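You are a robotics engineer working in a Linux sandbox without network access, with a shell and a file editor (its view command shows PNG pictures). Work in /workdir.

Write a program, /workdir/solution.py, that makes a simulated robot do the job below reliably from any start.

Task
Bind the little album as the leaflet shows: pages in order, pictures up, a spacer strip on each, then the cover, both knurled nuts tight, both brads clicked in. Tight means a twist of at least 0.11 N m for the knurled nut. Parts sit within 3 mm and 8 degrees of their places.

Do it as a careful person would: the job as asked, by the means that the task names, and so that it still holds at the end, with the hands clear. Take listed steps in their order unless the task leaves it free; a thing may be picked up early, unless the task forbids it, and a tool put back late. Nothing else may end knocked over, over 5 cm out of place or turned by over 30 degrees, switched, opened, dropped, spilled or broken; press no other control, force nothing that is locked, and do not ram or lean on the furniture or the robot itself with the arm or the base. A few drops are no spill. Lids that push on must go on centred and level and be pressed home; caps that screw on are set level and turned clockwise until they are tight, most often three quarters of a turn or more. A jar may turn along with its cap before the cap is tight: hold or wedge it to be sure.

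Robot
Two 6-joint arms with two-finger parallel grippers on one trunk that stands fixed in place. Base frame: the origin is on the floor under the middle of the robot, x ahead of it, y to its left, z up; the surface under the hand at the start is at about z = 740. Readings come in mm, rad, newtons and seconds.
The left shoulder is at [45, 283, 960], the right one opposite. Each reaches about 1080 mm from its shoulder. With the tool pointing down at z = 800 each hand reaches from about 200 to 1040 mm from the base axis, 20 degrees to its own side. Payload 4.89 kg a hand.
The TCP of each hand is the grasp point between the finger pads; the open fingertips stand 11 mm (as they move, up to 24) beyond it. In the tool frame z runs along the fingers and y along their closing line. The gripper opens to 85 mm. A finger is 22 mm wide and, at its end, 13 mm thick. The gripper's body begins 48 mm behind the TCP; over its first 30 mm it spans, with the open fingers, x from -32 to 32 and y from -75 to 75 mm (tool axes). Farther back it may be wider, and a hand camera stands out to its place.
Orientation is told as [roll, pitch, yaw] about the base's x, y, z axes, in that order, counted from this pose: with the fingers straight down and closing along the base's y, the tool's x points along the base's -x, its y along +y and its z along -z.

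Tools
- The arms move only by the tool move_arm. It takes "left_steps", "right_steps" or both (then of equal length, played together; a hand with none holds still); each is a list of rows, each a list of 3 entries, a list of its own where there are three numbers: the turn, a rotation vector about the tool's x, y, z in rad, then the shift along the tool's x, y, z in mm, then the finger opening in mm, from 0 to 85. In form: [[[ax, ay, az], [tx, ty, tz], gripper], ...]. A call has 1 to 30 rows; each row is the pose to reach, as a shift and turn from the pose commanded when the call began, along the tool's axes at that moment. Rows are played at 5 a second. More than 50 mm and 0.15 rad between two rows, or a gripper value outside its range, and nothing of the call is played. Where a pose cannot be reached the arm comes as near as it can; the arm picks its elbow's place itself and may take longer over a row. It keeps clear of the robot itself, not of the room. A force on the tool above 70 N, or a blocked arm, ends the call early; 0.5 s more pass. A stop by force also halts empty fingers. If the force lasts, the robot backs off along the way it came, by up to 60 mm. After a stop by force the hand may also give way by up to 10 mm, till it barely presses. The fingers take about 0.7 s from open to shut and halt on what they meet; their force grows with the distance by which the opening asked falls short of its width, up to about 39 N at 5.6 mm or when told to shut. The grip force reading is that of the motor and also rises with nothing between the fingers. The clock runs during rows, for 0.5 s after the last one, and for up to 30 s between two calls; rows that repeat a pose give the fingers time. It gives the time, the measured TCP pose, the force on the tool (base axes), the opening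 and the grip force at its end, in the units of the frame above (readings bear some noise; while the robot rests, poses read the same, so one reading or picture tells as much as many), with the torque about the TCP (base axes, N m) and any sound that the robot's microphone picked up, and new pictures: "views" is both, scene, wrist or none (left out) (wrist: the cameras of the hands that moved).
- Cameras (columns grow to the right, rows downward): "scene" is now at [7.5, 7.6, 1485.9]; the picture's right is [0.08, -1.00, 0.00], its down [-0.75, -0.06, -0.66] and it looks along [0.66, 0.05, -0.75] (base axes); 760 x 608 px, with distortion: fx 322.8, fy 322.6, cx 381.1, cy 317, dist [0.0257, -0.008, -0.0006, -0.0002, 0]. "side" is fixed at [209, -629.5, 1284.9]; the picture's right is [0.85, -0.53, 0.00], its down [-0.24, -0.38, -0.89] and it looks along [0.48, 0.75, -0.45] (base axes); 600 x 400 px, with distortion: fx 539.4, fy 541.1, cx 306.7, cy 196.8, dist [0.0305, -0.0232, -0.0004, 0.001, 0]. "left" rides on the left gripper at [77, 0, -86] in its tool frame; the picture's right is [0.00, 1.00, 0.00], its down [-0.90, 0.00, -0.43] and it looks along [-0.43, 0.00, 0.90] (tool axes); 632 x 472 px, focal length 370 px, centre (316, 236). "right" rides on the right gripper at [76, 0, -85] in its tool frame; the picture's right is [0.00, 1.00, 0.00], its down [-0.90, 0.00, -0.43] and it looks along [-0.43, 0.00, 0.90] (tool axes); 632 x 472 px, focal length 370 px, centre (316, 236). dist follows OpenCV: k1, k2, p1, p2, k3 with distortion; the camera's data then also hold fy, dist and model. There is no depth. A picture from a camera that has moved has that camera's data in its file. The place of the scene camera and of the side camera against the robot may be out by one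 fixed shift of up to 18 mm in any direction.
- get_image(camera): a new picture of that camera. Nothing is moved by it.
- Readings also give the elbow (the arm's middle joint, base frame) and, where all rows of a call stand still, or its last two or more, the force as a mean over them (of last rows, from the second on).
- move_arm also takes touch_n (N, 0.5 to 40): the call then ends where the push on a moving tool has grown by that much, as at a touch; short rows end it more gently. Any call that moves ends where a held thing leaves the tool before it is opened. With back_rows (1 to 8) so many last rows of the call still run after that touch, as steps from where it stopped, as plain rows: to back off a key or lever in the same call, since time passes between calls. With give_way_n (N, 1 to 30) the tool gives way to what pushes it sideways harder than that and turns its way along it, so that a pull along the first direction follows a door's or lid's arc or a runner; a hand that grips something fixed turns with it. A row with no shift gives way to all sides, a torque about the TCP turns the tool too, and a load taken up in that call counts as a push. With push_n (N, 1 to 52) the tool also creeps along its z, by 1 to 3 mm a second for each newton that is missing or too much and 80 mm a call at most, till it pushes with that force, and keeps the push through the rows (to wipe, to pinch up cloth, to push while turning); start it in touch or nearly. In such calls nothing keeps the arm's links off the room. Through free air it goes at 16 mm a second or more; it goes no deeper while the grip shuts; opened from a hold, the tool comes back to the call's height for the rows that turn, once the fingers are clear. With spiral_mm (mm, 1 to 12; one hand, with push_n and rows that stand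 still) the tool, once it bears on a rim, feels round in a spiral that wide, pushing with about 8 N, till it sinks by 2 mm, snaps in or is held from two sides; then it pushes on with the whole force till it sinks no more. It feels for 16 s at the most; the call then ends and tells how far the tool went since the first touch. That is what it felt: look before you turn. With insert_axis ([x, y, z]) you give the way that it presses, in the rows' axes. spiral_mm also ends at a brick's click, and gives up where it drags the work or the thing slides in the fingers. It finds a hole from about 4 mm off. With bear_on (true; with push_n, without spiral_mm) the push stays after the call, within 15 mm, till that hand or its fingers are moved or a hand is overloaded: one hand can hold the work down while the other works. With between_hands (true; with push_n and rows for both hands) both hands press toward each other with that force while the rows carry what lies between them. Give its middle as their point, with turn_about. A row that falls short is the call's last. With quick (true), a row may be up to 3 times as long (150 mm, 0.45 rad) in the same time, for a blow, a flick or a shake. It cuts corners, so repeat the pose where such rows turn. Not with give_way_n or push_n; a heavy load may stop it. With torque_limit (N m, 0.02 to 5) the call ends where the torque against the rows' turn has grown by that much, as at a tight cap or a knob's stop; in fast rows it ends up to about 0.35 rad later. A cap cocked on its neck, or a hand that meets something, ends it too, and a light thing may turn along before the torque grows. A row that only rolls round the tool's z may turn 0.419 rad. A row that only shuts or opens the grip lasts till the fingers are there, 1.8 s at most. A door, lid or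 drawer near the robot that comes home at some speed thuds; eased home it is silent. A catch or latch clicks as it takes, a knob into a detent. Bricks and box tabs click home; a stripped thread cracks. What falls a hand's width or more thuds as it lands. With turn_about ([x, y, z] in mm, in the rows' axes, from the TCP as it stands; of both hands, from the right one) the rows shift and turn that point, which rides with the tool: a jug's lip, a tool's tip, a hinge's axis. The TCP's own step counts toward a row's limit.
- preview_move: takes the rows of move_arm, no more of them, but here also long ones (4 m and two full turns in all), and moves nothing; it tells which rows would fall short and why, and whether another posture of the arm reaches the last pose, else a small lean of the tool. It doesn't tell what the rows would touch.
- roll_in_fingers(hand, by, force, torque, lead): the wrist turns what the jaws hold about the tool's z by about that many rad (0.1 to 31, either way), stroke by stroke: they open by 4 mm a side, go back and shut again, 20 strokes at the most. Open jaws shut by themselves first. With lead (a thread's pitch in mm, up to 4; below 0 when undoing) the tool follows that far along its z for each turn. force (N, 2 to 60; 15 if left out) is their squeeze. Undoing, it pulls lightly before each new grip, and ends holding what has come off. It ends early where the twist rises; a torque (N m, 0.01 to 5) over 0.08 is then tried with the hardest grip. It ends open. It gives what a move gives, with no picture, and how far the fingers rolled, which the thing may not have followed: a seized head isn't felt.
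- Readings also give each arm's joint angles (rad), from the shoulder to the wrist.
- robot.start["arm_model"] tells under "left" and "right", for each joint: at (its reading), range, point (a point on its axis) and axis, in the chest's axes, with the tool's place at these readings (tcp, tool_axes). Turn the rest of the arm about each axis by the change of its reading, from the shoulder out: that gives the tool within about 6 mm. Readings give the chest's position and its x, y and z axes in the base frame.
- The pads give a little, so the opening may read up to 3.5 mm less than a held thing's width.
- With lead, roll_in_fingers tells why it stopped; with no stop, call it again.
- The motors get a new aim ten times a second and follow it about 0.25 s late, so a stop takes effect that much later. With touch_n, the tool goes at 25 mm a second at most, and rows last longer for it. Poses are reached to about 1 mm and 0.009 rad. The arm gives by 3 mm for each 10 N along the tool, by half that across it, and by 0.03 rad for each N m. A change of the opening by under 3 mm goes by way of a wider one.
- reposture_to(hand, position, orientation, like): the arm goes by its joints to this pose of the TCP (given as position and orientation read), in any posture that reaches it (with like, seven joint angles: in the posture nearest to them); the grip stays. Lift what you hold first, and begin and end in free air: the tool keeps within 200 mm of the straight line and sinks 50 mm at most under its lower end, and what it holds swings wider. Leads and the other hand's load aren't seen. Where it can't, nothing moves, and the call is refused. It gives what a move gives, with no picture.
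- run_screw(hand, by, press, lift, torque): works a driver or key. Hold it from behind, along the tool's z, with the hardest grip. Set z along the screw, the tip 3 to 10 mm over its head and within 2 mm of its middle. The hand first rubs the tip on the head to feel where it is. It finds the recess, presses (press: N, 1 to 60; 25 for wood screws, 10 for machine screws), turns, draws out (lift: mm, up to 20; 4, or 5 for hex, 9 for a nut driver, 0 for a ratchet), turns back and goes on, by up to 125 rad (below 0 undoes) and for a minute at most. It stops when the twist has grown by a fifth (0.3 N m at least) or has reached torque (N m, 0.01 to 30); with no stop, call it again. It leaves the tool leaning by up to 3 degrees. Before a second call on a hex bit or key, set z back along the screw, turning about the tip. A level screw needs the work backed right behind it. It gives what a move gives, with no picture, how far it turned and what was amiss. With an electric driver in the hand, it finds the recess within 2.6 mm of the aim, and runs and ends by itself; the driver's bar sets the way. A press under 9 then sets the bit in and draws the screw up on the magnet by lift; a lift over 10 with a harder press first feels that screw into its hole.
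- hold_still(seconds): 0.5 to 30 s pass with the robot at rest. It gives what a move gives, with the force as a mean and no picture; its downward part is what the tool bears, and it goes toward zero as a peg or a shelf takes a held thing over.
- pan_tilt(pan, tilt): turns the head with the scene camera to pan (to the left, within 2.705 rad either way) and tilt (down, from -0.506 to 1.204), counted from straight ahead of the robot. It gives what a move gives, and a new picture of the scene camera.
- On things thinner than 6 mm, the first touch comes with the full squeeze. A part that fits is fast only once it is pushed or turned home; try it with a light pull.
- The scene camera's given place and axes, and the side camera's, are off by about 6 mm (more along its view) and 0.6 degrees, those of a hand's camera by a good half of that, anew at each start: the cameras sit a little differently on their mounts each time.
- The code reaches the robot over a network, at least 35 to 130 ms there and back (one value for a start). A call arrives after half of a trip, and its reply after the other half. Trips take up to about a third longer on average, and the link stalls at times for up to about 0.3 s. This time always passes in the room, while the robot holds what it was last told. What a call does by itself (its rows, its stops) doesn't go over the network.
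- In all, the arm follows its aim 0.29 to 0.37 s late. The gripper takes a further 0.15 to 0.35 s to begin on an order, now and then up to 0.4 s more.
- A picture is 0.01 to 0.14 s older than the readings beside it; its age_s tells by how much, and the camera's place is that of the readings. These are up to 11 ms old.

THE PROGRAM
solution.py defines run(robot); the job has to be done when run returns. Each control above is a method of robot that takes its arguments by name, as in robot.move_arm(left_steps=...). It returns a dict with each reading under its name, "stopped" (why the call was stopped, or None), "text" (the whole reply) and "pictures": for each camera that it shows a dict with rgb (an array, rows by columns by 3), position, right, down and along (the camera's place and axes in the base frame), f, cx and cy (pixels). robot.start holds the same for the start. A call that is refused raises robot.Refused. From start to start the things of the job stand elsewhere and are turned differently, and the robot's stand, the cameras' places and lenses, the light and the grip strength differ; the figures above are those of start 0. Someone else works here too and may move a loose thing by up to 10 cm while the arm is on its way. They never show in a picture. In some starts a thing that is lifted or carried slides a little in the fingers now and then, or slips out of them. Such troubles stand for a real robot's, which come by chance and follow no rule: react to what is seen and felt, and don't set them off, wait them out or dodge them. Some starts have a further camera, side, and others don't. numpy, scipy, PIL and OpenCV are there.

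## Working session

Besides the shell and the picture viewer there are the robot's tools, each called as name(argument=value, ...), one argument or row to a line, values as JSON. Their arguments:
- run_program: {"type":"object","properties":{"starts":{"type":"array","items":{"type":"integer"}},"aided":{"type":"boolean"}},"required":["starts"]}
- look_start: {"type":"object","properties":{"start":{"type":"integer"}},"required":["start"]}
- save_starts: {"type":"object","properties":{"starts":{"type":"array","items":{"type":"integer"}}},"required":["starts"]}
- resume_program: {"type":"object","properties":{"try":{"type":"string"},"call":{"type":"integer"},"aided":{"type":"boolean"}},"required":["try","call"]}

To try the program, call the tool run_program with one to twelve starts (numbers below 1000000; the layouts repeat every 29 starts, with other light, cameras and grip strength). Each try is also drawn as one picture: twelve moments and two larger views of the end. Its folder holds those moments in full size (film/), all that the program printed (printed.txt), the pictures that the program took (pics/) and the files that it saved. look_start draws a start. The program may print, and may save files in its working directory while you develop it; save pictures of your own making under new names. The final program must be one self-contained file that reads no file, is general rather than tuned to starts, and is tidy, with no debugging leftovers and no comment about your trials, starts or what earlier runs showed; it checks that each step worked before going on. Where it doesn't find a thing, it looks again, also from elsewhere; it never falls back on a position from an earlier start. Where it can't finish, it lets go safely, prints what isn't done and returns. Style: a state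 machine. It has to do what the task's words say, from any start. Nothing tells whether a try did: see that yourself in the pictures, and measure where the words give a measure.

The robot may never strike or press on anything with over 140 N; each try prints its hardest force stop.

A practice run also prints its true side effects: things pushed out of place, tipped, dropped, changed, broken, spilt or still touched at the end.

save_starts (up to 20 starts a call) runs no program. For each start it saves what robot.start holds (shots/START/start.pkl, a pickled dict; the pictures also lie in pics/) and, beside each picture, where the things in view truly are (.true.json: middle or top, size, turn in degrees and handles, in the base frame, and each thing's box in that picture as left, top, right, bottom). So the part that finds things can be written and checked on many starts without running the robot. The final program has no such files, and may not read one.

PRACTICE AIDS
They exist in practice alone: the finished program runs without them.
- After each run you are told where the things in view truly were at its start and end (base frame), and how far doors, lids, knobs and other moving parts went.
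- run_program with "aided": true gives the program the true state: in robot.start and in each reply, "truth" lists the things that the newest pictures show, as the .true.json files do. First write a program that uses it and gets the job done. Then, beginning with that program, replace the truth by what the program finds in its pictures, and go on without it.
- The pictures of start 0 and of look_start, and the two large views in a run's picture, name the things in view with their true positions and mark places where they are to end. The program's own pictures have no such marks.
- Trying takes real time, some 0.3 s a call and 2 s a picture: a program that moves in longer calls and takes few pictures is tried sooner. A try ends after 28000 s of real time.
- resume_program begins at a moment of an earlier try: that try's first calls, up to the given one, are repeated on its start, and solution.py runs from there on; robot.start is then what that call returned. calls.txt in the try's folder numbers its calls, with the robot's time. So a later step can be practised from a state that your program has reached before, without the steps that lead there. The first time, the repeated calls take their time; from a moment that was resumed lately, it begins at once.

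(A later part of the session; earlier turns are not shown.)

```bash
cd /workdir && cat src/p6_job.py
```

```text
# ---------------------------------------------------------------------------
# The job, as a state machine
# ---------------------------------------------------------------------------

class State(enum.Enum):
    LOCATE_BOARD = enum.auto()
    CALIBRATE = enum.auto()
    NEXT_STEP = enum.auto()
    SURVEY = enum.auto()
    FIND = enum.auto()
    PLAN = enum.auto()
    SHOVE = enum.auto()
    PICK = enum.auto()
    CARRY = enum.auto()
    SET_ASIDE = enum.auto()
    STACK = enum.auto()
    THREAD = enum.auto()
    TIGHTEN = enum.auto()
    CLICK = enum.auto()
    CHECK = enum.auto()
    FINISH = enum.auto()
    GIVE_UP = enum.auto()
    END = enum.auto()


class Job:
    """Each state is a method of the same name that does its work and returns the next state."""

    HEAD_POSES = [(0.1, 0.85), (0.5, 0.85), (-0.4, 0.85), (0.1, 0.6), (0.1, 1.1)]
    STATIONS = {"right": [(-130, -60), (-130, -310), (70, -310), (70, -60)], "left": [(-130, 230), (70, 230)]}
    MOST_PLANS, MOST_SURVEYS = 14, 4
    SEATING_TORQUE, TIGHT_TORQUES = 0.07, (0.15, 0.22)
    TORQUE_PER_GRIP = 0.0085    # what the pads pass on to a nut without slipping, in N m for each N

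    def __init__(self, robot):
        self.robot, self.bench = robot, Bench()
        self.arms = [Arm(robot, side) for side in ("right", "left")]
        self.scene, self.head_poses = robot.start["pictures"]["scene"], list(self.HEAD_POSES)
        self.located = False
        self.guesses = {}       # for each kind, the poses where such a part may lie
        self.kind = None        # the kind of part of the present step
        self.sighting = None    # that part as it was last seen
        self.route = None       # the plan for it
        self.held = None        # its pose in the tool's frame while it is in the fingers
        self.left_at = None     # where it was when it last left the fingers
        self.seat = None        # its place in the album
        self.blocked = False    # whether the album was felt to be higher than it should be
        self.failed = []        # the grasps that did not work in this step
        self.shove_planners = []
        self.plans = self.surveys = self.looks = 0

    def run(self):
        state = State.LOCATE_BOARD
        while state is not State.END:
            try:
                state = getattr(self, state.name.lower())()
            except (Stuck, self.robot.Refused, ArithmeticError, IndexError, ValueError, cv2.error) as trouble:
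                print(f"Stopped in {state.name}: {trouble}")
                state = State.END if state is State.GIVE_UP else State.GIVE_UP

    # -- Helpers -------------------------------------------------------------

    def use(self, arm):
        """Sends the other arm out of the way."""
        for other in self.arms:
            if other is not arm:
                other.park(self.bench)
        self.arm = arm
        return arm

    def use_arm_for(self, x, y):
        """Keeps to the present arm if that can point straight down at this spot."""
        return self.use(min(self.arms, key=lambda arm: 2 * (not arm.reaches_down(x, y)) + (arm is not self.arm)))

    def load(self):
        return apply(self.held, self.kind.points)

    def look_again_at(self, place):
        self.guesses[self.kind].insert(0, place)
        return State.FIND

    def let_go(self):
        """Opens the fingers a little and returns where the part then is."""
        self.left_at, self.held = self.arm.tcp @ self.held, None
        self.arm.grip(min(self.route.grasp.width + 8, WIDEST))
        return self.left_at

    def after_drop(self):
        """A part that fell over the album may have come down on the posts."""
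        place = self.let_go()
        self.left_at = levelled(place, min(self.bench.support(self.kind, place), self.bench.album()[5]) + self.kind.rest)
        self.arm.rise(40)
        return State.CHECK if self.kind.flat and norm(self.left_at[:2, 3]) < 120 else self.look_again_at(self.left_at)

    def touch_height(self, x, y, highest, lowest):
        """The height at which the shut fingers touch something at this spot."""
        arm, tip = self.arm, tip_reach(0)
        starts = [pose([x, y, highest + tip + 6], hand_axes(yaw)) for yaw in (-math.pi / 2, math.pi / 2)]
        start = min(starts, key=lambda start: 9 * (not arm.reaches(start)) + effort(arm, arm.aim, start))
        arm.travel(start, self.bench, opening=0.0)
        arm.lower(lowest + tip, touch=3)
        return arm.tcp[2, 3] - tip

    # -- Finding the board ---------------------------------------------------

    def locate_board(self):
        votes, board = board_from_scene(self.scene) if self.scene else (0.0, None)
        self.scene = None
        if votes > 2.5:
            for arm in self.arms:
                arm.rebase(inv(arm.board) @ board)
            self.located = True
            return State.CALIBRATE
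        if not self.head_poses:
            raise Stuck("the project board was not found")
        for arm in self.arms:
            arm.move(inv(arm.board) @ pose([400, arm.sign * 450, 1080], hand_axes(0)))
        pan, down = self.head_poses.pop(0)
        self.scene = self.robot.pan_tilt(pan=pan, tilt=down)["pictures"]["scene"]
        return State.LOCATE_BOARD

    def calibrate(self):
        """Each arm measures the board, and its own camera's mount, from several sides of the jig."""
        for arm in self.arms:
            self.use(arm)
            jig = np.zeros(3)
            views = [arm.look(self.bench, jig, 300, 0)]
            felt = corners(np.arange(-170, 90, 4), np.arange(-300, 80, 4), [0])[:, None]
            in_view = views[0].sample(np.uint8(views[0].free), felt) > 0
            arm.felt = np.median(views[0].sample(log_tints(views[0].image), felt)[in_view], axis=0)
            views[0].update()
            score, shift = jig_from_view(views[0])
            if score < 0.6:
                return State.LOCATE_BOARD
            arm.rebase(shift)
            for distance, yaw, lean in ((215, -1.3, (0, 0)), (215, 0, (-0.4, 0)), (215, 1.3, (0, -0.1)), (230, 0, (0, 0.22))):
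                views.append(arm.look(self.bench, jig, distance, arm.sign * yaw, lean=(arm.sign * lean[0], lean[1])))
            for reaches in ((14, 10, 6, 3), (6, 3, 2), (3, 2)):
                for view in views:
                    view.update()
                numbers, count, share = fit_board(views, self.bench, np.array([5, 5, 5, 0.6, 0.6, 0.6, 10, 10, 1, 3]), reaches)
                arm.eye = arm.eye @ nudge(numbers[:6])
                arm.rebase(board_shift(numbers[6:]))
            if count < 300 or share < 0.7:
                arm.eye = arm.stated_eye.copy()
                return State.LOCATE_BOARD
            error = self.touch_height(-14, 0, BACK_COVER_TOP + 4, BACK_COVER_TOP - 4) - BACK_COVER_TOP
            note("cal", arm.side, arm.board[:3, 3], heading(arm.board), count, share, error)
            if abs(error) < 2.5:
                arm.rebase(pose(UP * error))
                arm.eye = pose(-UP * error) @ arm.eye
        return State.NEXT_STEP

    def follow_board(self, view):
        """Keeps up with the board if it has been nudged."""
        numbers, count, share = fit_board([view], self.bench, np.array([1e-3] * 6 + [4, 4, 1e-3, 1]), (8, 4, 2))
        note("board", numbers[6:], count, share)
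        if count > 60 and share > 0.7 and norm(numbers[6:8]) + 0.4 * abs(numbers[9]) > 0.9:
            for arm in self.arms:
                arm.rebase(board_shift(numbers[6:]))
            view.update()

    # -- Finding a part ------------------------------------------------------

    def next_step(self):
        if len(self.bench.placed) == len(LEAFLET_STEPS):
            return State.FINISH
        self.kind = LEAFLET_STEPS[len(self.bench.placed)]
        self.seat = self.bench.seats(self.kind)[0]
        self.failed, self.shove_planners = [], [plan_drag, plan_push]
        self.plans = self.surveys = self.looks = 0
        return State.FIND

    def survey(self):
        """Looks over the whole table, each time from other places, and notes where the parts seem to lie."""
        if self.surveys == self.MOST_SURVEYS:
            raise Stuck(f"no {self.kind.name} was found")
        yaw, shift = [(0, (0, 0)), (0.7, (-40, 60)), (-0.7, (40, -60)), (0, (90, 0))][self.surveys]
        self.surveys += 1
        views = []
        for arm in sorted(self.arms, key=lambda arm: arm is not self.arm):
            self.use(arm)
            views += [arm.look(self.bench, np.r_[np.add(station, shift), 0], 330, yaw) for station in self.STATIONS[arm.side]]
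        self.bench.note_loose(views, np.zeros(3), 700)
        for kind in {kind for kind in LEAFLET_STEPS[len(self.bench.placed):] if kind.flat == self.kind.flat}:
            heights = [kind.rest + z for z in ((RAIL_TOP,) if kind.family == "page" else (-BOARD_THICKNESS, 3))]
            found = spot(kind, views, self.bench, np.zeros(3), 520, heights)
            found.sort(key=lambda pair: (pair[0] < 0.65, norm(pair[1][:2, 3]) if kind is STRIP else -pair[0]))
            note("survey", kind.name, [(round(score, 2), place[:2, 3]) for score, place in found])
            self.guesses[kind] = [place for _, place in found]
        return State.FIND

    def close_views(self, guess):
        """Two views of a spot, each time from other places, and the hand's yaw in them.

        Beside the album, both are taken from the outside."""
        kind, centre = self.kind, guess[:3, 3]
        arm = self.use(self.arms[int(centre[1] > 70)])
        if kind.flat:
            middle = arm.free_yaw(pose(centre, hand_axes(0)))
            distance, askew = ((210, 0), (230, 0), (220, 0.25), (240, -0.25))[self.looks % 4]
            yaw = middle + wrap(heading(guess) + math.pi / 2 - middle, math.pi) + askew
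        else:
            distance, yaw = 180, (0, 0.8, -0.8)[self.looks % 3]
        way = self.bench.off_album(centre)
        x, y = 0.3 * unit(way) * (norm(way) < 40)
        self.looks += 1
        return [arm.look(self.bench, centre, distance, yaw, aside, (-y, x)) for aside in (-55, 55)], yaw

    def find(self):
        """Looks closely at the next spot where the part may lie. It asks for less once the table has been searched in vain."""
        kind, bench = self.kind, self.bench
        if not self.guesses.get(kind):
            return State.SURVEY
        guess = self.guesses[kind].pop(0)
        top, leniency = guess[:3, 2], 0.07 * max(self.surveys - 1, 0)
        for _ in range(3):
            centre = guess[:3, 3]
            views, yaw = self.close_views(guess)
            self.sighting = sight(kind, views, bench, centre, top, 0.55 - leniency)
            note("seen", kind.name, self.sighting)
            if self.sighting is None or not bench.may_hold_parts(*self.sighting.place[:2, 3]):
                break
            guess = self.sighting.place
            if norm(guess[:2, 3] - centre[:2]) < 22 and (not kind.flat or abs(wrap(heading(guess) + math.pi / 2 - yaw, math.pi)) < 0.6):
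                if self.sighting.agreement < (0.7 if self.sighting.level else 0.62) - leniency:
                    break
                bench.note_loose(views, centre, 110, but=(kind, guess))
                self.guesses[kind] = [other for other in self.guesses[kind] if norm(other[:2, 3] - guess[:2, 3]) > 12]
                return State.PLAN
        return State.FIND

    def plan(self):
        kind, sighting, bench = self.kind, self.sighting, self.bench
        self.plans += 1
        if self.plans > self.MOST_PLANS:
            raise Stuck(f"the {kind.name} could not be put in its place")
        seat = self.seat_under(sighting.place)
        if seat is not None and not self.blocked:
            self.seat, self.left_at = seat, sighting.place
            return State.TIGHTEN if kind is NUT else State.CHECK
        if self.blocked and norm((sighting.place - self.seat)[:2, 3]) > 90:
            return State.CHECK
        for grid in (bench.cautious, bench.fixed):
            options = grasps(kind, sighting.place, self.arms, bench, grid, self.failed)
            direct = plan_to_seat(kind, sighting, options, bench, grid) if len(self.failed) < 3 else None
            self.route = direct or plan_aside(kind, sighting, options, self.arms, bench)
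            if self.route:
                note("plan", self.route)
                self.seat, self.blocked = self.route.goal if self.route.to_seat else self.seat, False
                return State.PICK
            for planner in self.shove_planners:
                self.route = planner(kind, sighting.place, self.arms, bench, grid)
                if self.route:
                    note("shove", self.route.drags, self.route.start[:3, 3], hand_angles(self.route.start), self.route.end[:3, 3])
                    self.shove_planners.reverse()
                    return State.SHOVE
        return State.CHECK if self.blocked else State.FIND

    # -- Taking and carrying -------------------------------------------------

    def shove(self):
        """Slides a part into the open with the shut fingertips."""
        start, end, drags = self.route.start, self.route.end, self.route.drags
        arm, place = self.use(self.route.arm), self.sighting.place
        above = at_height(start, apply(place, self.kind.points)[:, 2].max() + tip_reach(0) + 10)
        arm.travel(above, self.bench, opening=0.0)
        arm.settle(above, within=0.9, tries=1)
        arm.lower(start[2, 3] - 3 * drags, touch=3)
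        if arm.tcp[2, 3] > start[2, 3] + (8 if drags else 3):
            return self.look_again_at(place)
        if drags:
            arm.move(at_height(end, arm.aim[2, 3]), step=2.0, push_n=4)
        else:
            arm.settle(start, within=0.9, upright=0.45)
            arm.move(shifted(arm.aim, (end - start)[:3, 3]), step=4.0, touch_n=4)
        return self.look_again_at(shifted(place, (arm.tcp - start)[:3, 3] * [1, 1, 0]))

    def pick(self):
        """Makes sure from above that the part is still there, comes down on it and grips it."""
        kind, place, grasp, bench = self.kind, self.sighting.place, self.route.grasp, self.bench
        arm, height = self.use(grasp.arm), grasp.frame[2, 3]
        over_part = apply(place, kind.points)[:, 2].max() + tip_reach(grasp.opening) + 12
        above = at_height(grasp.frame, max(height + 28, over_part, bench.safe_height(grasp.frame, hand_points(grasp.opening))))
        arm.travel(above, bench, opening=grasp.opening, views="wrist")
        matcher = Matcher(kind, [View(arm)], bench, place)
        now = matcher.refine(place, [5, 5, 0, 0, 0, 10 * kind.flat], (3, 1), axes=np.eye(3))
        note("before", now[:3, 3] - place[:3, 3], norm(turn_vector(inv(place) @ now)), matcher.agreement(now, unseen=2.0))
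        moved = norm(now[:3, 3] - place[:3, 3]) > 3 or norm(turn_vector(inv(place) @ now)) > 0.08
        if moved or matcher.agreement(now, unseen=1.0) < 0.75 * min(self.sighting.agreement, 0.75):
            self.failed.append(grasp.frame)
            return self.look_again_at(place)
        arm.settle(above, within=0.9, tries=1)
        advance = tip_reach(grasp.width) - tip_reach(grasp.opening)
        if arm.lower(height - (advance + 3 if grasp.handle.raised else 0.3), touch=3):
            height = arm.tcp[2, 3] + advance - 0.3
        if height > grasp.frame[2, 3] + 2.2:
            self.failed.append(grasp.frame)
            return self.look_again_at(place)
        arm.settle(at_height(grasp.frame, height), within=0.8, upright=0.45, tries=3)
        self.held = inv(grasp.frame) @ place
        if not grasp.handle.raised:
            self.held[[0, 2], 3] = (inv(arm.tcp) @ place)[[0, 2], 3]
        arm.grip(grasp.width - 8 if self.route.to_seat else 0.0)
        if not arm.holds or (self.route.to_seat and abs(arm.width - grasp.width) > (1.5 if kind.flat else 3)):
            self.failed.append(grasp.frame)
            return self.look_again_at(self.let_go())
        return State.CARRY if self.route.to_seat else State.SET_ASIDE

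    def carry(self):
        """Brings the part over its seat and sees how it lies in the fingers."""
        kind, arm, bench = self.kind, self.arm, self.bench
        for _ in range(3):
            frame = self.seat @ inv(self.held)
            hover = at_height(frame, bench.safe_height(frame, np.vstack([hand_points(arm.width), self.load()])))
            arm.travel(hover, bench, self.load(), views="wrist")
            if not arm.holds:
                return self.after_drop()
            view = View(arm)
            expected = view.hand @ self.held
            matcher = Matcher(kind, [view], bench, expected)
            seen = matcher.refine(expected, [8, 0.3, 0, 0, 30 * kind.flat, 0], axes=view.hand[:3, :3])
            slide, swung = norm((seen - expected)[:3, 3]), norm(turn_vector(inv(expected) @ seen))
            note("in hand", (seen - expected)[:3, 3] @ view.hand[:3, :3], swung, matcher.agreement(seen), matcher.cost(expected), matcher.cost(seen))
            if matcher.agreement(seen) < 0.6:
                break
            if slide < (1.2 if kind.family == "page" else 2.5) and swung < (0.035 if kind.family == "page" else 0.08):
                arm.settle(hover)
                if not arm.holds:
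                    return self.after_drop()
                return State.STACK if kind.flat else State.THREAD if kind is NUT else State.CLICK
            self.held = inv(view.hand) @ seen
            if kind.family != "page" or not can_seat(kind, self.route.grasp, self.held, self.seat, bench, bench.fixed):
                break
        return self.reroute()

    def reroute(self):
        """Changes the plan for the held part: it is to be put down and taken afresh."""
        spots, room = clear_spots(self.kind, self.arm.tcp, self.arms, self.bench)
        goal = aside_goal(self.kind, self.arm, self.held, self.route.grasp.width, spots, room, self.bench)
        if goal is None:
            raise Stuck(f"there is no room to put the {self.kind.name} down")
        self.route = Plan(self.route.grasp, goal, False)
        return State.SET_ASIDE

    def set_aside(self):
        """Puts the held part down on the felt. A strip that stands on its edge is then pushed over."""
        arm, frame = self.arm, self.route.goal @ inv(self.held)
        arm.travel(shifted(frame, 15 * UP), self.bench, self.load())
        if not arm.holds:
            return self.after_drop()
        if arm.lower(frame[2, 3] + 0.3, touch=2.5):
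            arm.rise(0.7)
        on_edge = self.kind is STRIP and arm.width < 7
        self.left_at, self.held, self.failed = at_height(arm.tcp @ self.held, self.kind.rest), None, []
        arm.grip(min(arm.width + 8, WIDEST))
        if on_edge:
            raised = at_height(arm.aim, 10.5 + tip_reach(arm.opening))
            arm.play(arm.path(arm.aim, raised, 5.0) + [raised @ pose([0, y, 0]) for y in range(0, 17, 4)])
        return self.look_again_at(self.left_at)

    # -- Putting a part in its place -----------------------------------------

    def feed(self, z, slack, force):
        """Lowers the held part to a height of the tool, feeling for the way where it catches. Tells if it got there."""
        arm = self.arm
        for _ in range(3):
            arm.lower(z, touch=4)
            if arm.tcp[2, 3] < z + slack or not arm.holds:
                break
            arm.press(force, spiral_mm=3)
            if arm.tcp[2, 3] < z + slack or not arm.holds:
                break
        return arm.tcp[2, 3] < z + slack and arm.holds

    def start_over(self):
        """After a part would not go in."""
        if not self.arm.holds:
            return self.look_again_at(self.let_go())
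        return self.reroute()

    def stack(self):
        frame = self.seat @ inv(self.held)
        lift = max(0.8, release_lift(self.bench, self.bench.cautious, frame, self.route.grasp.width))
        under_shoulder = COVER_TOP - 0.5 - (self.seat[2, 3] - self.kind.rest)
        if not self.feed(frame[2, 3] + lift, 2.0, 6) and self.arm.holds and self.arm.tcp[2, 3] - frame[2, 3] > min(under_shoulder, 13):
            return self.start_over()
        self.let_go()
        return State.CHECK

    def thread(self):
        """Sets the nut on its post and gives it the first turn. A nut that slides on over the thread has not caught."""
        arm, frame = self.arm, self.seat @ inv(self.held)
        caught = frame[2, 3] + THREAD_START - COVER_TOP
        if not self.feed(caught - 4, 6.0, 5) or arm.tcp[2, 3] < caught - 1.8 or norm((arm.tcp - frame)[:2, 3]) > 5:
            return self.start_over()
        arm.roll(arm.twist(arm.aim) + arm.TWIST_RANGE, lead=THREAD_PITCH, torque_limit=self.SEATING_TORQUE)
        self.let_go()
        return State.TIGHTEN

    def tighten(self):
        """Runs the nut down stroke by stroke, then turns it slowly until it has twice resisted with the full torque."""
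        post, stops = pose([*self.seat[:2, 3], COVER_TOP + 4.5 + tip_reach(22)], hand_axes(0)), 0
        arm = self.use_arm_for(*post[:2, 3])
        if norm((arm.tcp - post)[:3, 3]) > 10:
            arm.travel(shifted(post, 20 * UP), self.bench, opening=31.0)
            arm.lower(post[2, 3], touch=3)
        for _ in range(18):
            arm.roll(arm.twist(arm.aim) - (1.0 if stops else arm.TWIST_RANGE) or 0.01)
            arm.settle(pose(post[:3, 3], hand_axes(hand_angles(arm.aim)[0])), within=0.7)
            arm.grip(0.0 if stops else 14.0)
            if not arm.holds:
                break
            if stops:
                limit = float(np.clip(self.TORQUE_PER_GRIP * arm.grip_force, *self.TIGHT_TORQUES))
                stopped = arm.roll(1.8, step=0.06, lead=THREAD_PITCH, torque_limit=limit)
            else:
                stopped = arm.roll(arm.twist(arm.aim) + arm.TWIST_RANGE, lead=THREAD_PITCH, torque_limit=self.SEATING_TORQUE)
            stops = stops + 1 if "torque" in stopped else 0
            note("stroke", stops, arm.twist(arm.tcp))
            arm.grip(31.0)
            if stops == 3:
                return State.CHECK
        arm.grip(31.0)
        return self.look_again_at(self.seat)

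    def click(self):
        """Presses the brad into its hole until it snaps, or at least holds against a light pull."""
        arm, frame = self.arm, self.seat @ inv(self.held)
        arm.lower(frame[2, 3] - 1, touch=4)
        clicked = "snap" in arm.reply["text"]
        for force in (10, 16):
            if clicked or not arm.holds:
                break
            arm.press(force, spiral_mm=3)
            clicked = "snap" in arm.reply["text"]
        note("brad", clicked, arm.tcp[2, 3] - frame[2, 3])
        if not clicked and arm.holds and arm.tcp[2, 3] < frame[2, 3] + 1.5:
            arm.move(shifted(frame, 1.5 * UP), step=1.0, rest=2)
            clicked = arm.force[2] < -1.8
        if not clicked:
            return self.start_over()
        self.let_go()
        return State.CHECK

    def seat_under(self, place):
        """The seat that a part in this pose lies on or over, if any."""
        for seat in self.bench.seats(self.kind):
            aligned = not self.kind.flat or abs(wrap(heading(place) - heading(seat))) < 0.08
            if aligned and norm((place - seat)[:2, 3]) < 3.5 and place[2, 3] > seat[2, 3] - 4 and tilt(place) < 0.5:
                return seat
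        return None

    def check(self):
        """Feels how high the part lies, presses it home if it hangs, and sees that it is where it belongs."""
        kind, seat = self.kind, self.seat
        top = seat[2, 3] + kind.top
        x, y = (23, 0) if kind.flat else seat[:2, 3]
        arm = self.use_arm_for(x, y)
        excess = self.touch_height(x, y, POST_TOP + 8, top - 4.5) - top
        if excess > 1.2 and kind is not NUT:
            arm.press(8 if kind.flat else 15)
            excess = arm.tcp[2, 3] - tip_reach(0) - top
        self.blocked = excess > 1.5 and kind is not NUT
        view = arm.look(self.bench, seat[:3, 3], 200, hand_angles(arm.aim)[0])
        self.follow_board(view)
        matcher = Matcher(kind, [view], self.bench, seat)
        place = matcher.refine(seat, [5, 5, 0, 0, 0, 10 * kind.flat])
        note("check", kind.name, excess, (place - seat)[:2, 3], wrap(heading(place) - heading(seat)), matcher.agreement(place))
        if not -2.2 < excess < 1.5 or matcher.agreement(place) < 0.65 or self.seat_under(place) is None:
            return self.look_again_at(self.left_at)
        self.bench.placed.append((kind, seat))
        self.bench.refresh()
        return State.NEXT_STEP

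    # -- Ending --------------------------------------------------------------

    def finish(self):
        for arm in sorted(self.arms, key=lambda arm: arm is not self.arm):
            arm.park(self.bench)
        print("The album is bound.")
        return State.END

    def give_up(self):
        left = LEAFLET_STEPS[len(self.bench.placed):]
        print("Not done:", ", ".join(kind.name for kind in left))
        if self.held is not None:
            self.arm.lower(tip_reach(0) - BOARD_THICKNESS, touch=3)
            self.let_go()
        if self.located:
            for arm in sorted(self.arms, key=lambda arm: arm is not self.arm):
                arm.park(self.bench)
        return State.END


def run(robot):
    Job(robot).run()
```

```bash
cd /workdir && cat src/p1_geometry.py src/p2_models.py
```

```text
import enum
import itertools
import math
from dataclasses import dataclass

import cv2
import numpy as np
from scipy import ndimage
from scipy.optimize import least_squares
from scipy.spatial.transform import Rotation

# ---------------------------------------------------------------------------
# Geometry: poses are 4 x 4 matrices, lengths are mm, angles are rad.
# ---------------------------------------------------------------------------

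UP = np.array([0.0, 0.0, 1.0])
DOWN_AXES = np.diag([-1.0, 1.0, -1.0])
inv = np.linalg.inv
norm = np.linalg.norm


def pose(position=(0, 0, 0), axes=np.eye(3)):
    result = np.eye(4)
    result[:3, :3], result[:3, 3] = axes, position
    return result


def turn(vector):
    return cv2.Rodrigues(np.array(vector, float))[0]


def turn_vector(axes):
    return Rotation.from_matrix(axes[:3, :3]).as_rotvec()


def spin(angle):
    return turn([0, 0, angle])


def nudge(six):
    """A small motion: a shift in mm, then a turn in hundredths of a radian."""
    return pose(six[:3], turn(np.asarray(six[3:6]) / 100))


def shifted(frame, shift):
    return pose(frame[:3, 3] + shift, frame[:3, :3])


def at_height(frame, z):
    return shifted(frame, UP * (z - frame[2, 3]))


def flipped(frame):
    return frame @ pose(axes=DOWN_AXES)


def apply(frame, points):
    return np.asarray(points, float) @ frame[:3, :3].T + frame[:3, 3]


def unit(vector):
    return np.asarray(vector, float) / max(norm(vector), 1e-9)


def wrap(angle, period=2 * math.pi):
    return (angle + period / 2) % period - period / 2


def tilt(frame):
    return math.acos(np.clip(frame[2, 2], -1, 1))


def swing(start, end):
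    """The shortest turn, as a vector, that takes one direction to another."""
    axis = np.cross(start, end)
    return unit(axis) * math.atan2(norm(axis), np.dot(start, end))


def heading(frame):
    """How far a frame is turned about its z once that is swung upright."""
    level = turn(swing(frame[:3, 2], UP)) @ frame[:3, :3]
    return math.atan2(level[1, 0], level[0, 0])


def hand_axes(yaw, lean_x=0.0, lean_y=0.0):
    return turn([lean_x, lean_y, 0]) @ spin(yaw) @ DOWN_AXES


def hand_angles(frame):
    """The inverse of hand_axes."""
    axes = frame[:3, :3] @ DOWN_AXES
    return np.array([heading(axes), *swing(UP, axes[:, 2])[:2]])


def corners(xs, ys, zs):
    return np.array(list(itertools.product(xs, ys, zs)), float)


# ---------------------------------------------------------------------------
# The kit. Places are in the board's frame: the origin is under the middle of
# the back cover, on the felt; x points to the leaflet and y to the pages.
# ---------------------------------------------------------------------------

TABLE_HEIGHT, BOARD_THICKNESS = 740.0, 9.0
BOARD_X, BOARD_Y = (-205.0, 125.0), (-360.0, 360.0)
TABLE_FRONT, TABLE_RIGHT = -235.0, -505.0
# The leaflet leans back behind the board: its foot and half its width, and the same for all of where it may stand.
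LEAFLET, LEAFLET_ZONE, LEAFLET_SLOPE, LEAFLET_HEIGHT = (152.0, 205.0), (138.0, 268.0), 0.49, 270.0
POSTS, POST_TOP = ((20.0, -36.0), (20.0, 36.0)), 58.0
BRAD_HOLES = ((-14.0, -41.0), (-14.0, 41.0))
BACK_COVER_TOP, LAYER, COVER_TOP = 5.5, 7.0, 46.0
THREAD_START, THREAD_PITCH = 51.3, 0.8
RAIL_TOP = 9.0
PAGE_RESTS = {"red page": (-32, 295), "yellow page": (-135, 152), "blue page": (71, 152),
              "green page": (-135, 295), "purple page": (-32, 152), "front cover": (71, 295)}

# Boxes are (x, y, size in x, size in y, bottom, top).
PEGS = [(x, y, 18, 8, 0, 9) for x in (-150, -92, -34, 24, 82) for y in (-106, -198)]
BLOCK = (-80, -286, 24, 80, 0, 12)
JIG = ([(side * 33.85, 0, 9.8, 131.5, 0, 4.7) for side in (-1, 1)]
       + [(0, side * 60.85, 77.5, 9.8, 0, 4.7) for side in (-1, 1)])
RAILS = [(x, y + side * 45, 42, 8, 0, RAIL_TOP) for x, y in PAGE_RESTS.values() for side in (-1, 1)]
BOARD_RIM = ([(x, 0, 0.1, 720, -BOARD_THICKNESS, 0) for x in BOARD_X]
             + [(-40, y, 330, 0.1, -BOARD_THICKNESS, 0) for y in BOARD_Y])
WOODWORK = PEGS + [BLOCK] + JIG + RAILS + BOARD_RIM
BACK_COVER = (0, 0, 57, 111, 0, BACK_COVER_TOP)
POST_BOXES = [(x, y, 5, 5, 0, POST_TOP) for x, y in POSTS]

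# Tints are (log red / green, log green / blue), less the felt's.
WOOD, BRASS, TEAL = (0.14, 0.28), (0.2, 0.73), (-0.38, -0.22)
PINK, YELLOW, ORANGE = (0.4, -0.22), (0.12, 0.82), (0.55, 0.75)


def box_corners(box, margin=0.0):
    x, y, size_x, size_y, bottom, top = box
    half_x, half_y = size_x / 2 + margin, size_y / 2 + margin
    return corners((x - half_x, x + half_x), (y - half_y, y + half_y), (bottom, top))


def box_sides(box):
    x, y, size_x, size_y, bottom, top = box
    return ([(x + side * size_x / 2, y, 0.1, size_y, bottom, top) for side in (-1, 1)]
            + [(x, y + side * size_y / 2, size_x, 0.1, bottom, top) for side in (-1, 1)])


def circle(x, y, radius, heights, count=12):
    angles = np.arange(count) * 2 * math.pi / count
    return np.array([[x + radius * math.cos(a), y + radius * math.sin(a), z] for z in heights for a in angles])


def plate(size_x, size_y, radius, heights, x=0.0):
    """The corners of a plate with rounded corners."""
    reach_x, reach_y = size_x / 2 - radius, size_y / 2 - radius
    return np.vstack([circle(x + sx * reach_x, sy * reach_y, radius, heights) for sx in (-1, 1) for sy in (-1, 1)])


def two_sides(xs, ys, bottom, top):
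    return corners(xs, ys, np.linspace(bottom, top, 3))


@dataclass(eq=False)
class Handle:
    """Where the fingers may take a part."""
    skin: np.ndarray        # points that the pads may touch
    spare: float            # how far over the lowest of them the fingertips stay
    axis: int = 0           # the axis of a flat part along which the fingers shut
    raised: bool = False    # whether it stands on the part's face, so that the fingertips cannot pass it


@dataclass(eq=False)
class Kind:
    """A sort of part. Its frame is in the middle of its body, with z up and y along it."""
    name: str
    family: str
    tints: tuple        # one for each colour of the model
    solids: list        # (corners of a convex piece, index of its tint)
    marks: list         # corners of each hole or picture in the top face
    handles: list
    rest: float         # the frame's height over what the part stands on

    @property
    def flat(self):
        return self.family in ("page", "strip")

    @property
    def top(self):
        return max(piece[:, 2].max() for piece, _ in self.solids)

    @property
    def skin(self):
        return self.handles[0].skin

    @property
    def points(self):
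        return np.vstack([self.skin] + [piece for piece, _ in self.solids])


def long_sides(width, thickness):
    return Handle(two_sides((-width / 2, width / 2), np.arange(-54, 54.1, 2), -thickness / 2, thickness / 2), spare=-2.0)


def page_kind(name, tint, thickness, picture, handles=()):
    top = thickness / 2
    holes = [circle(x, y, 3.2, [top]) for x, y in POSTS]
    return Kind(name, "page", (tint,), [(plate(56, 110, 5, (-top, top)), 0)], holes + [picture],
                [long_sides(56, thickness), *handles], rest=top)


PHOTO = plate(30, 80, 0.1, [5.3], x=-8.5)
PHOTO_HANDLES = [Handle(two_sides((-23.5, 6.5), np.arange(-40, 40.1, 2), 1.6, 5.3), spare=0.2, raised=True),
                 Handle(two_sides(np.arange(-23.5, 6.6, 2), (-40, 40), 1.6, 5.3), spare=0.2, axis=1, raised=True)]
PAGES = [page_kind(name, tint, 3.2, PHOTO, PHOTO_HANDLES) for name, tint in (
    ("red page", (0.75, -0.02)), ("yellow page", YELLOW), ("blue page", (-0.35, -0.52)),
    ("green page", (-0.4, 0.43)), ("purple page", (0.26, -0.57)))]
YELLOW_PAGE = PAGES[1]
COVER = page_kind("front cover", TEAL, 5.6, plate(24, 56, 0.1, [3], x=-11))
STRIP = Kind("spacer strip", "strip", (WOOD,), [(plate(16, 110, 3, (-2, 2)), 0)],
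             [circle(0, y, 3.2, [2]) for _, y in POSTS], [long_sides(16, 4)], rest=2.0)
# The nut is drawn wider at the top, since its bright face spreads in a picture and its dark foot fades.
NUT = Kind("knurled nut", "nut", (BRASS,), [(np.vstack([circle(0, 0, 12.7, [6], 24), circle(0, 0, 11.1, [-6], 24)]), 0)],
           [circle(0, 0, 2.75, [6.2])], [Handle(circle(0, 0, 11.2, np.linspace(-6, 6, 7), 36), spare=3.0)], rest=6.0)
PETAL_AXES = circle(0, 0, 6.7, [0], 6)[:, [1, 0]]
PETALS = [np.vstack([circle(x, y, 3.5, [-5]), circle(x, y, 4, [3.7]), circle(x, y, 2.6, [5.2])]) for x, y in PETAL_AXES]
BRAD_EYE = np.vstack([circle(0, 0, 3.55, [5.3]), circle(0, 0, 2, [6])])
BRAD_PIN = np.vstack([circle(0, 0, 1.8, (-5, -8.5)), circle(0, 0, 1, [-10])])
BRAD_SKIN = np.vstack([circle(x, y, 3.7, np.linspace(-5, 4, 5)) for x, y in PETAL_AXES] + [BRAD_EYE])
# The middle of the brad's underside shimmers between its two tints; it is drawn in a third colour that stands for either.
BRAD = Kind("daisy brad", "brad", (PINK, YELLOW),
            [(petal, 0) for petal in PETALS] + [(BRAD_EYE, 1), (BRAD_PIN, 1), (circle(0, 0, 7.2, [-5]), 2)], [],
            [Handle(BRAD_SKIN, spare=2.0)], rest=10.0)

LEAFLET_STEPS = [kind for page in PAGES for kind in (page, STRIP)] + [COVER, NUT, NUT, BRAD, BRAD]


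def tip_reach(opening):
    """How far the fingertips stand beyond the TCP."""
    return float(np.interp(opening, [0, 8, 16, 23, 30, 40, 56, 70, 85],
                           [24.2, 24.3, 24.3, 24.0, 23.4, 22.4, 19.8, 16.0, 10.8]))


def finger_solids(opening):
    """The fingers and their links as convex pieces in the tool's frame."""
    half, tip, solids = opening / 2, tip_reach(opening), []
    for side in (-1, 1):
        solids.append(np.vstack([corners((-11.2, 11.2), (side * half, side * (half + 8)), (tip, tip - 38)),
                                 corners((-11.2, 11.2), [side * (half + 14)], (tip - 12, tip - 38))]))
        solids.append(np.vstack([corners((-14, 14), (side * (half + 6), side * (half + 28)), (tip - 30, tip - 45)),
                                 corners((-19.5, 19.5), (side * (half / 2 + 4), side * (0.6 * half + 48)), (-48, -36))]))
    return solids


HAND_BODY = np.vstack([corners((-32, 0, 32), (-70, -35, 0, 35, 70), (-48, -78)), corners((50, 102), (-26, 26), (-62, -110)),
                       circle(0, 0, 48, (-110, -160)), circle(0, 0, 70, (-200, -280))])


def hand_points(opening, shut_to=None):
    """Points on the underside of the hand, with the way that the fingertips sweep as they shut."""
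    half, tip, along = opening / 2, tip_reach(opening), np.linspace(-11, 11, 7)
    points = [corners(along, half + np.array([0, 4, 8, 11.8]), [tip]), corners(along, [half + 14], [tip - 14]),
              corners((-11, 11), (half, half + 12), (tip - 7, tip - 14, tip - 22)),
              corners((-14, 0, 14), (half + 18, half + 26), [tip - 32]), corners((-20, 0, 20), [0.6 * half + 48], [-36]),
              corners((-19.5, -15, 15, 19.5), (half + 2, half + 8, half + 14), [tip - 38])]
    if shut_to is not None:
        for width in np.linspace(shut_to + 1.5, opening, 3):
            points.append(corners(along, (width / 2, width / 2 + 11), [tip_reach(width)]))
    points = np.vstack(points)
    return np.vstack([points, points * [1, -1, 1], HAND_BODY])


SHUT_HAND = np.vstack([hand_points(0) + [0, dy, 0] for dy in (-1.5, 1.5)])


class Bench:
    """What stands on the table: the board with its fittings, the album so far and loose things."""

    ORIGIN, SHAPE = np.array([-330.0, -640.0]), (750, 1160)
    LOOSE_HEIGHT = 15.0

    def __init__(self):
        self.placed = []
        x, y = np.meshgrid(*(np.arange(n) + o for n, o in zip(self.SHAPE, self.ORIGIN)), indexing="ij")
        on_board = (abs(x - np.mean(BOARD_X)) < np.ptp(BOARD_X) / 2 + 0.5) & (abs(y) < BOARD_Y[1] + 0.5)
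        self.floor = np.where(on_board, 0.0, np.where(y < TABLE_RIGHT - 10, 10.0, -BOARD_THICKNESS))
        self.cells = np.dstack([x, y, self.floor]).astype(np.float32)
        self.leaflet, self.near_leaflet = (
            np.where(abs(y) < half, np.clip((x - foot) / LEAFLET_SLOPE, 0, LEAFLET_HEIGHT) - BOARD_THICKNESS, -99.0)
            for foot, half in (LEAFLET, LEAFLET_ZONE))
        self.loose = np.zeros(self.SHAPE, bool)
        self.refresh()

    def boxes(self, only=None):
        """The parts that are in place, or only those of one kind, as boxes."""
        boxes = []
        for kind, place in self.placed:
            if only in (None, kind):
                points = apply(place, np.vstack([kind.skin] + kind.marks))
                low, high = points.min(0), points.max(0)
                boxes.append((*(low + high)[:2] / 2, *(high - low + 2 * (not kind.flat))[:2], low[2], high[2]))
        return boxes

    def album(self):
        """The album so far, as one box."""
        return (*BACK_COVER[:5], max([BACK_COVER_TOP] + [place[2, 3] + kind.rest for kind, place in self.placed if kind.flat]))

    def off_album(self, point):
        """The level way from the album's outline to a point that is lower than its top; zero for other points."""
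        low, high = box_corners(self.album())[[0, -1]]
        return (point - np.clip(point, low, high))[:2] * (point[2] < high[2])

    def album_may_hide(self, point, eye):
        way = self.off_album(point)
        return way.any() and (way * self.off_album(eye * [1, 1, 0]) <= 0).all()

    def fixtures(self):
        return WOODWORK + [BACK_COVER] + POST_BOXES + self.boxes()

    def lookalikes(self, kind):
        """Fixed things that have the colour of this kind of part or may stand in front of it."""
        if kind is STRIP:
            return POST_BOXES + WOODWORK + [side for box in self.boxes(STRIP) for side in box_sides(box)[1:]]
        if kind is NUT:
            return POST_BOXES + self.boxes(NUT) + [side for box in self.boxes(YELLOW_PAGE) for side in box_sides(box)]
        return POST_BOXES + self.boxes(kind)

    def seats(self, kind):
        """The poses in which the next part of this kind sits in the album."""
        layer = BACK_COVER_TOP + LAYER * len(self.boxes(STRIP))
        if kind is STRIP:
            return [pose([POSTS[0][0], 0, layer + LAYER - kind.rest], spin(yaw)) for yaw in (0, math.pi)]
        if kind.flat:
            return [pose([0, 0, layer + kind.rest])]
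        spots, height = (POSTS, COVER_TOP + 6) if kind is NUT else (BRAD_HOLES, COVER_TOP + 5)
        return [pose([*spot, height], spin(k * math.pi / 3)) for spot in spots for k in range(6)
                if all(norm(place[:2, 3] - spot) > 5 for _, place in self.placed)]

    def refresh(self):
        """Rebuilds the height maps: of what is certain, of all that may be in the way, and of that with room around it."""
        self.fixed = np.maximum(self.floor, self.leaflet)
        for box in self.fixtures():
            (i0, j0, _), (i1, j1, _) = np.round(box_corners(box, 0.3)[[0, -1]] - [*self.ORIGIN, 0]).astype(int)
            patch = self.fixed[i0:i1 + 1, j0:j1 + 1]
            np.maximum(patch, box[5], out=patch)
        self.cautious = np.maximum(np.maximum(self.fixed, self.near_leaflet), self.floor + self.LOOSE_HEIGHT * self.loose)
        self.roomy = cv2.dilate(np.maximum(self.cautious, self.LOOSE_HEIGHT).astype(np.float32), np.ones((41, 41)))

    def lookup(self, grid, points):
        index = np.round(np.asarray(points)[..., :2] - self.ORIGIN).astype(int)
        return grid[np.clip(index[..., 0], 0, self.SHAPE[0] - 1), np.clip(index[..., 1], 0, self.SHAPE[1] - 1)]

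    def clearances(self, grid, frame, points):
        placed = apply(frame, points)
        return placed[:, 2] - self.lookup(grid, placed)

    def safe_height(self, frame, points):
        """The lowest height at which a frame can travel here with these points."""
        return frame[2, 3] + 8 - self.clearances(self.roomy, frame, points).min()

    def support(self, kind, place):
        """The height of what a part would stand on if it lay level at this place."""
        half_x, half_y = (kind.skin.max(axis=0)[:2] - 1.5) if kind.flat else (6, 6) if kind is NUT else (0, 0)
        sole = corners(np.linspace(-half_x, half_x, 5), np.linspace(-half_y, half_y, 25), [0])
        return float(self.lookup(self.fixed, apply(pose(place[:3, 3], spin(heading(place))), sole)).max())

    def has_room_for(self, kind, place):
        """Whether a part can be in this pose without being sunk in something."""
        return np.percentile(self.clearances(self.fixed, place, kind.skin), 35) > -7

    def window(self, centre, radius):
        low, high = (np.clip(np.round(centre[:2] - self.ORIGIN + r), 0, self.SHAPE).astype(int) for r in (-radius, radius))
        return slice(low[0], high[0]), slice(low[1], high[1])

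    def note_loose(self, views, centre, radius, but=None):
        """Marks as taken the spots where no view shows bare felt or table. but is a (kind, pose) to leave out."""
        window = self.window(centre, radius)
        points = self.cells[window] + np.float32([0, 0, 2.5])
        bare, foreign = np.zeros((2, *points.shape[:2]), bool)
        for view in views:
            known = view.cover([box_corners(box, 1.2) for box in self.fixtures()], grow=1)
            plain = norm(view.tints - np.float32([-0.02, -0.03]), axis=2) < 0.13
            if but:
                plain |= view.cover([apply(but[1], piece) for piece, _ in but[0].solids], grow=4)
            state = view.sample(np.where(view.free & plain, 1, 2 * (view.free & ~known)).astype(np.uint8), points)
            bare |= state == 1
            foreign |= state == 2
        if but:
            x, y, _ = np.moveaxis(abs(apply(inv(but[1]), points + UP * (but[1][2, 3] - 2.5))), 2, 0)
            half_x, half_y, _ = but[0].skin.max(axis=0)
            bare |= ~foreign & (x < half_x + 6) & (y < half_y + 6)
        taken = cv2.morphologyEx((foreign & ~bare).astype(np.uint8), cv2.MORPH_OPEN, np.ones((3, 3))) > 0
        self.loose[window] = np.where(bare | foreign, taken, self.loose[window])
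        self.refresh()

    @staticmethod
    def may_hold_parts(x, y):
        """Whether a spot is on the table and not behind the leaflet's foot."""
        return (x > TABLE_FRONT - 15) & (y > TABLE_RIGHT) & (y < 480) & (x < np.where(abs(y) < LEAFLET_ZONE[1], LEAFLET[0] + 5, 250))
```

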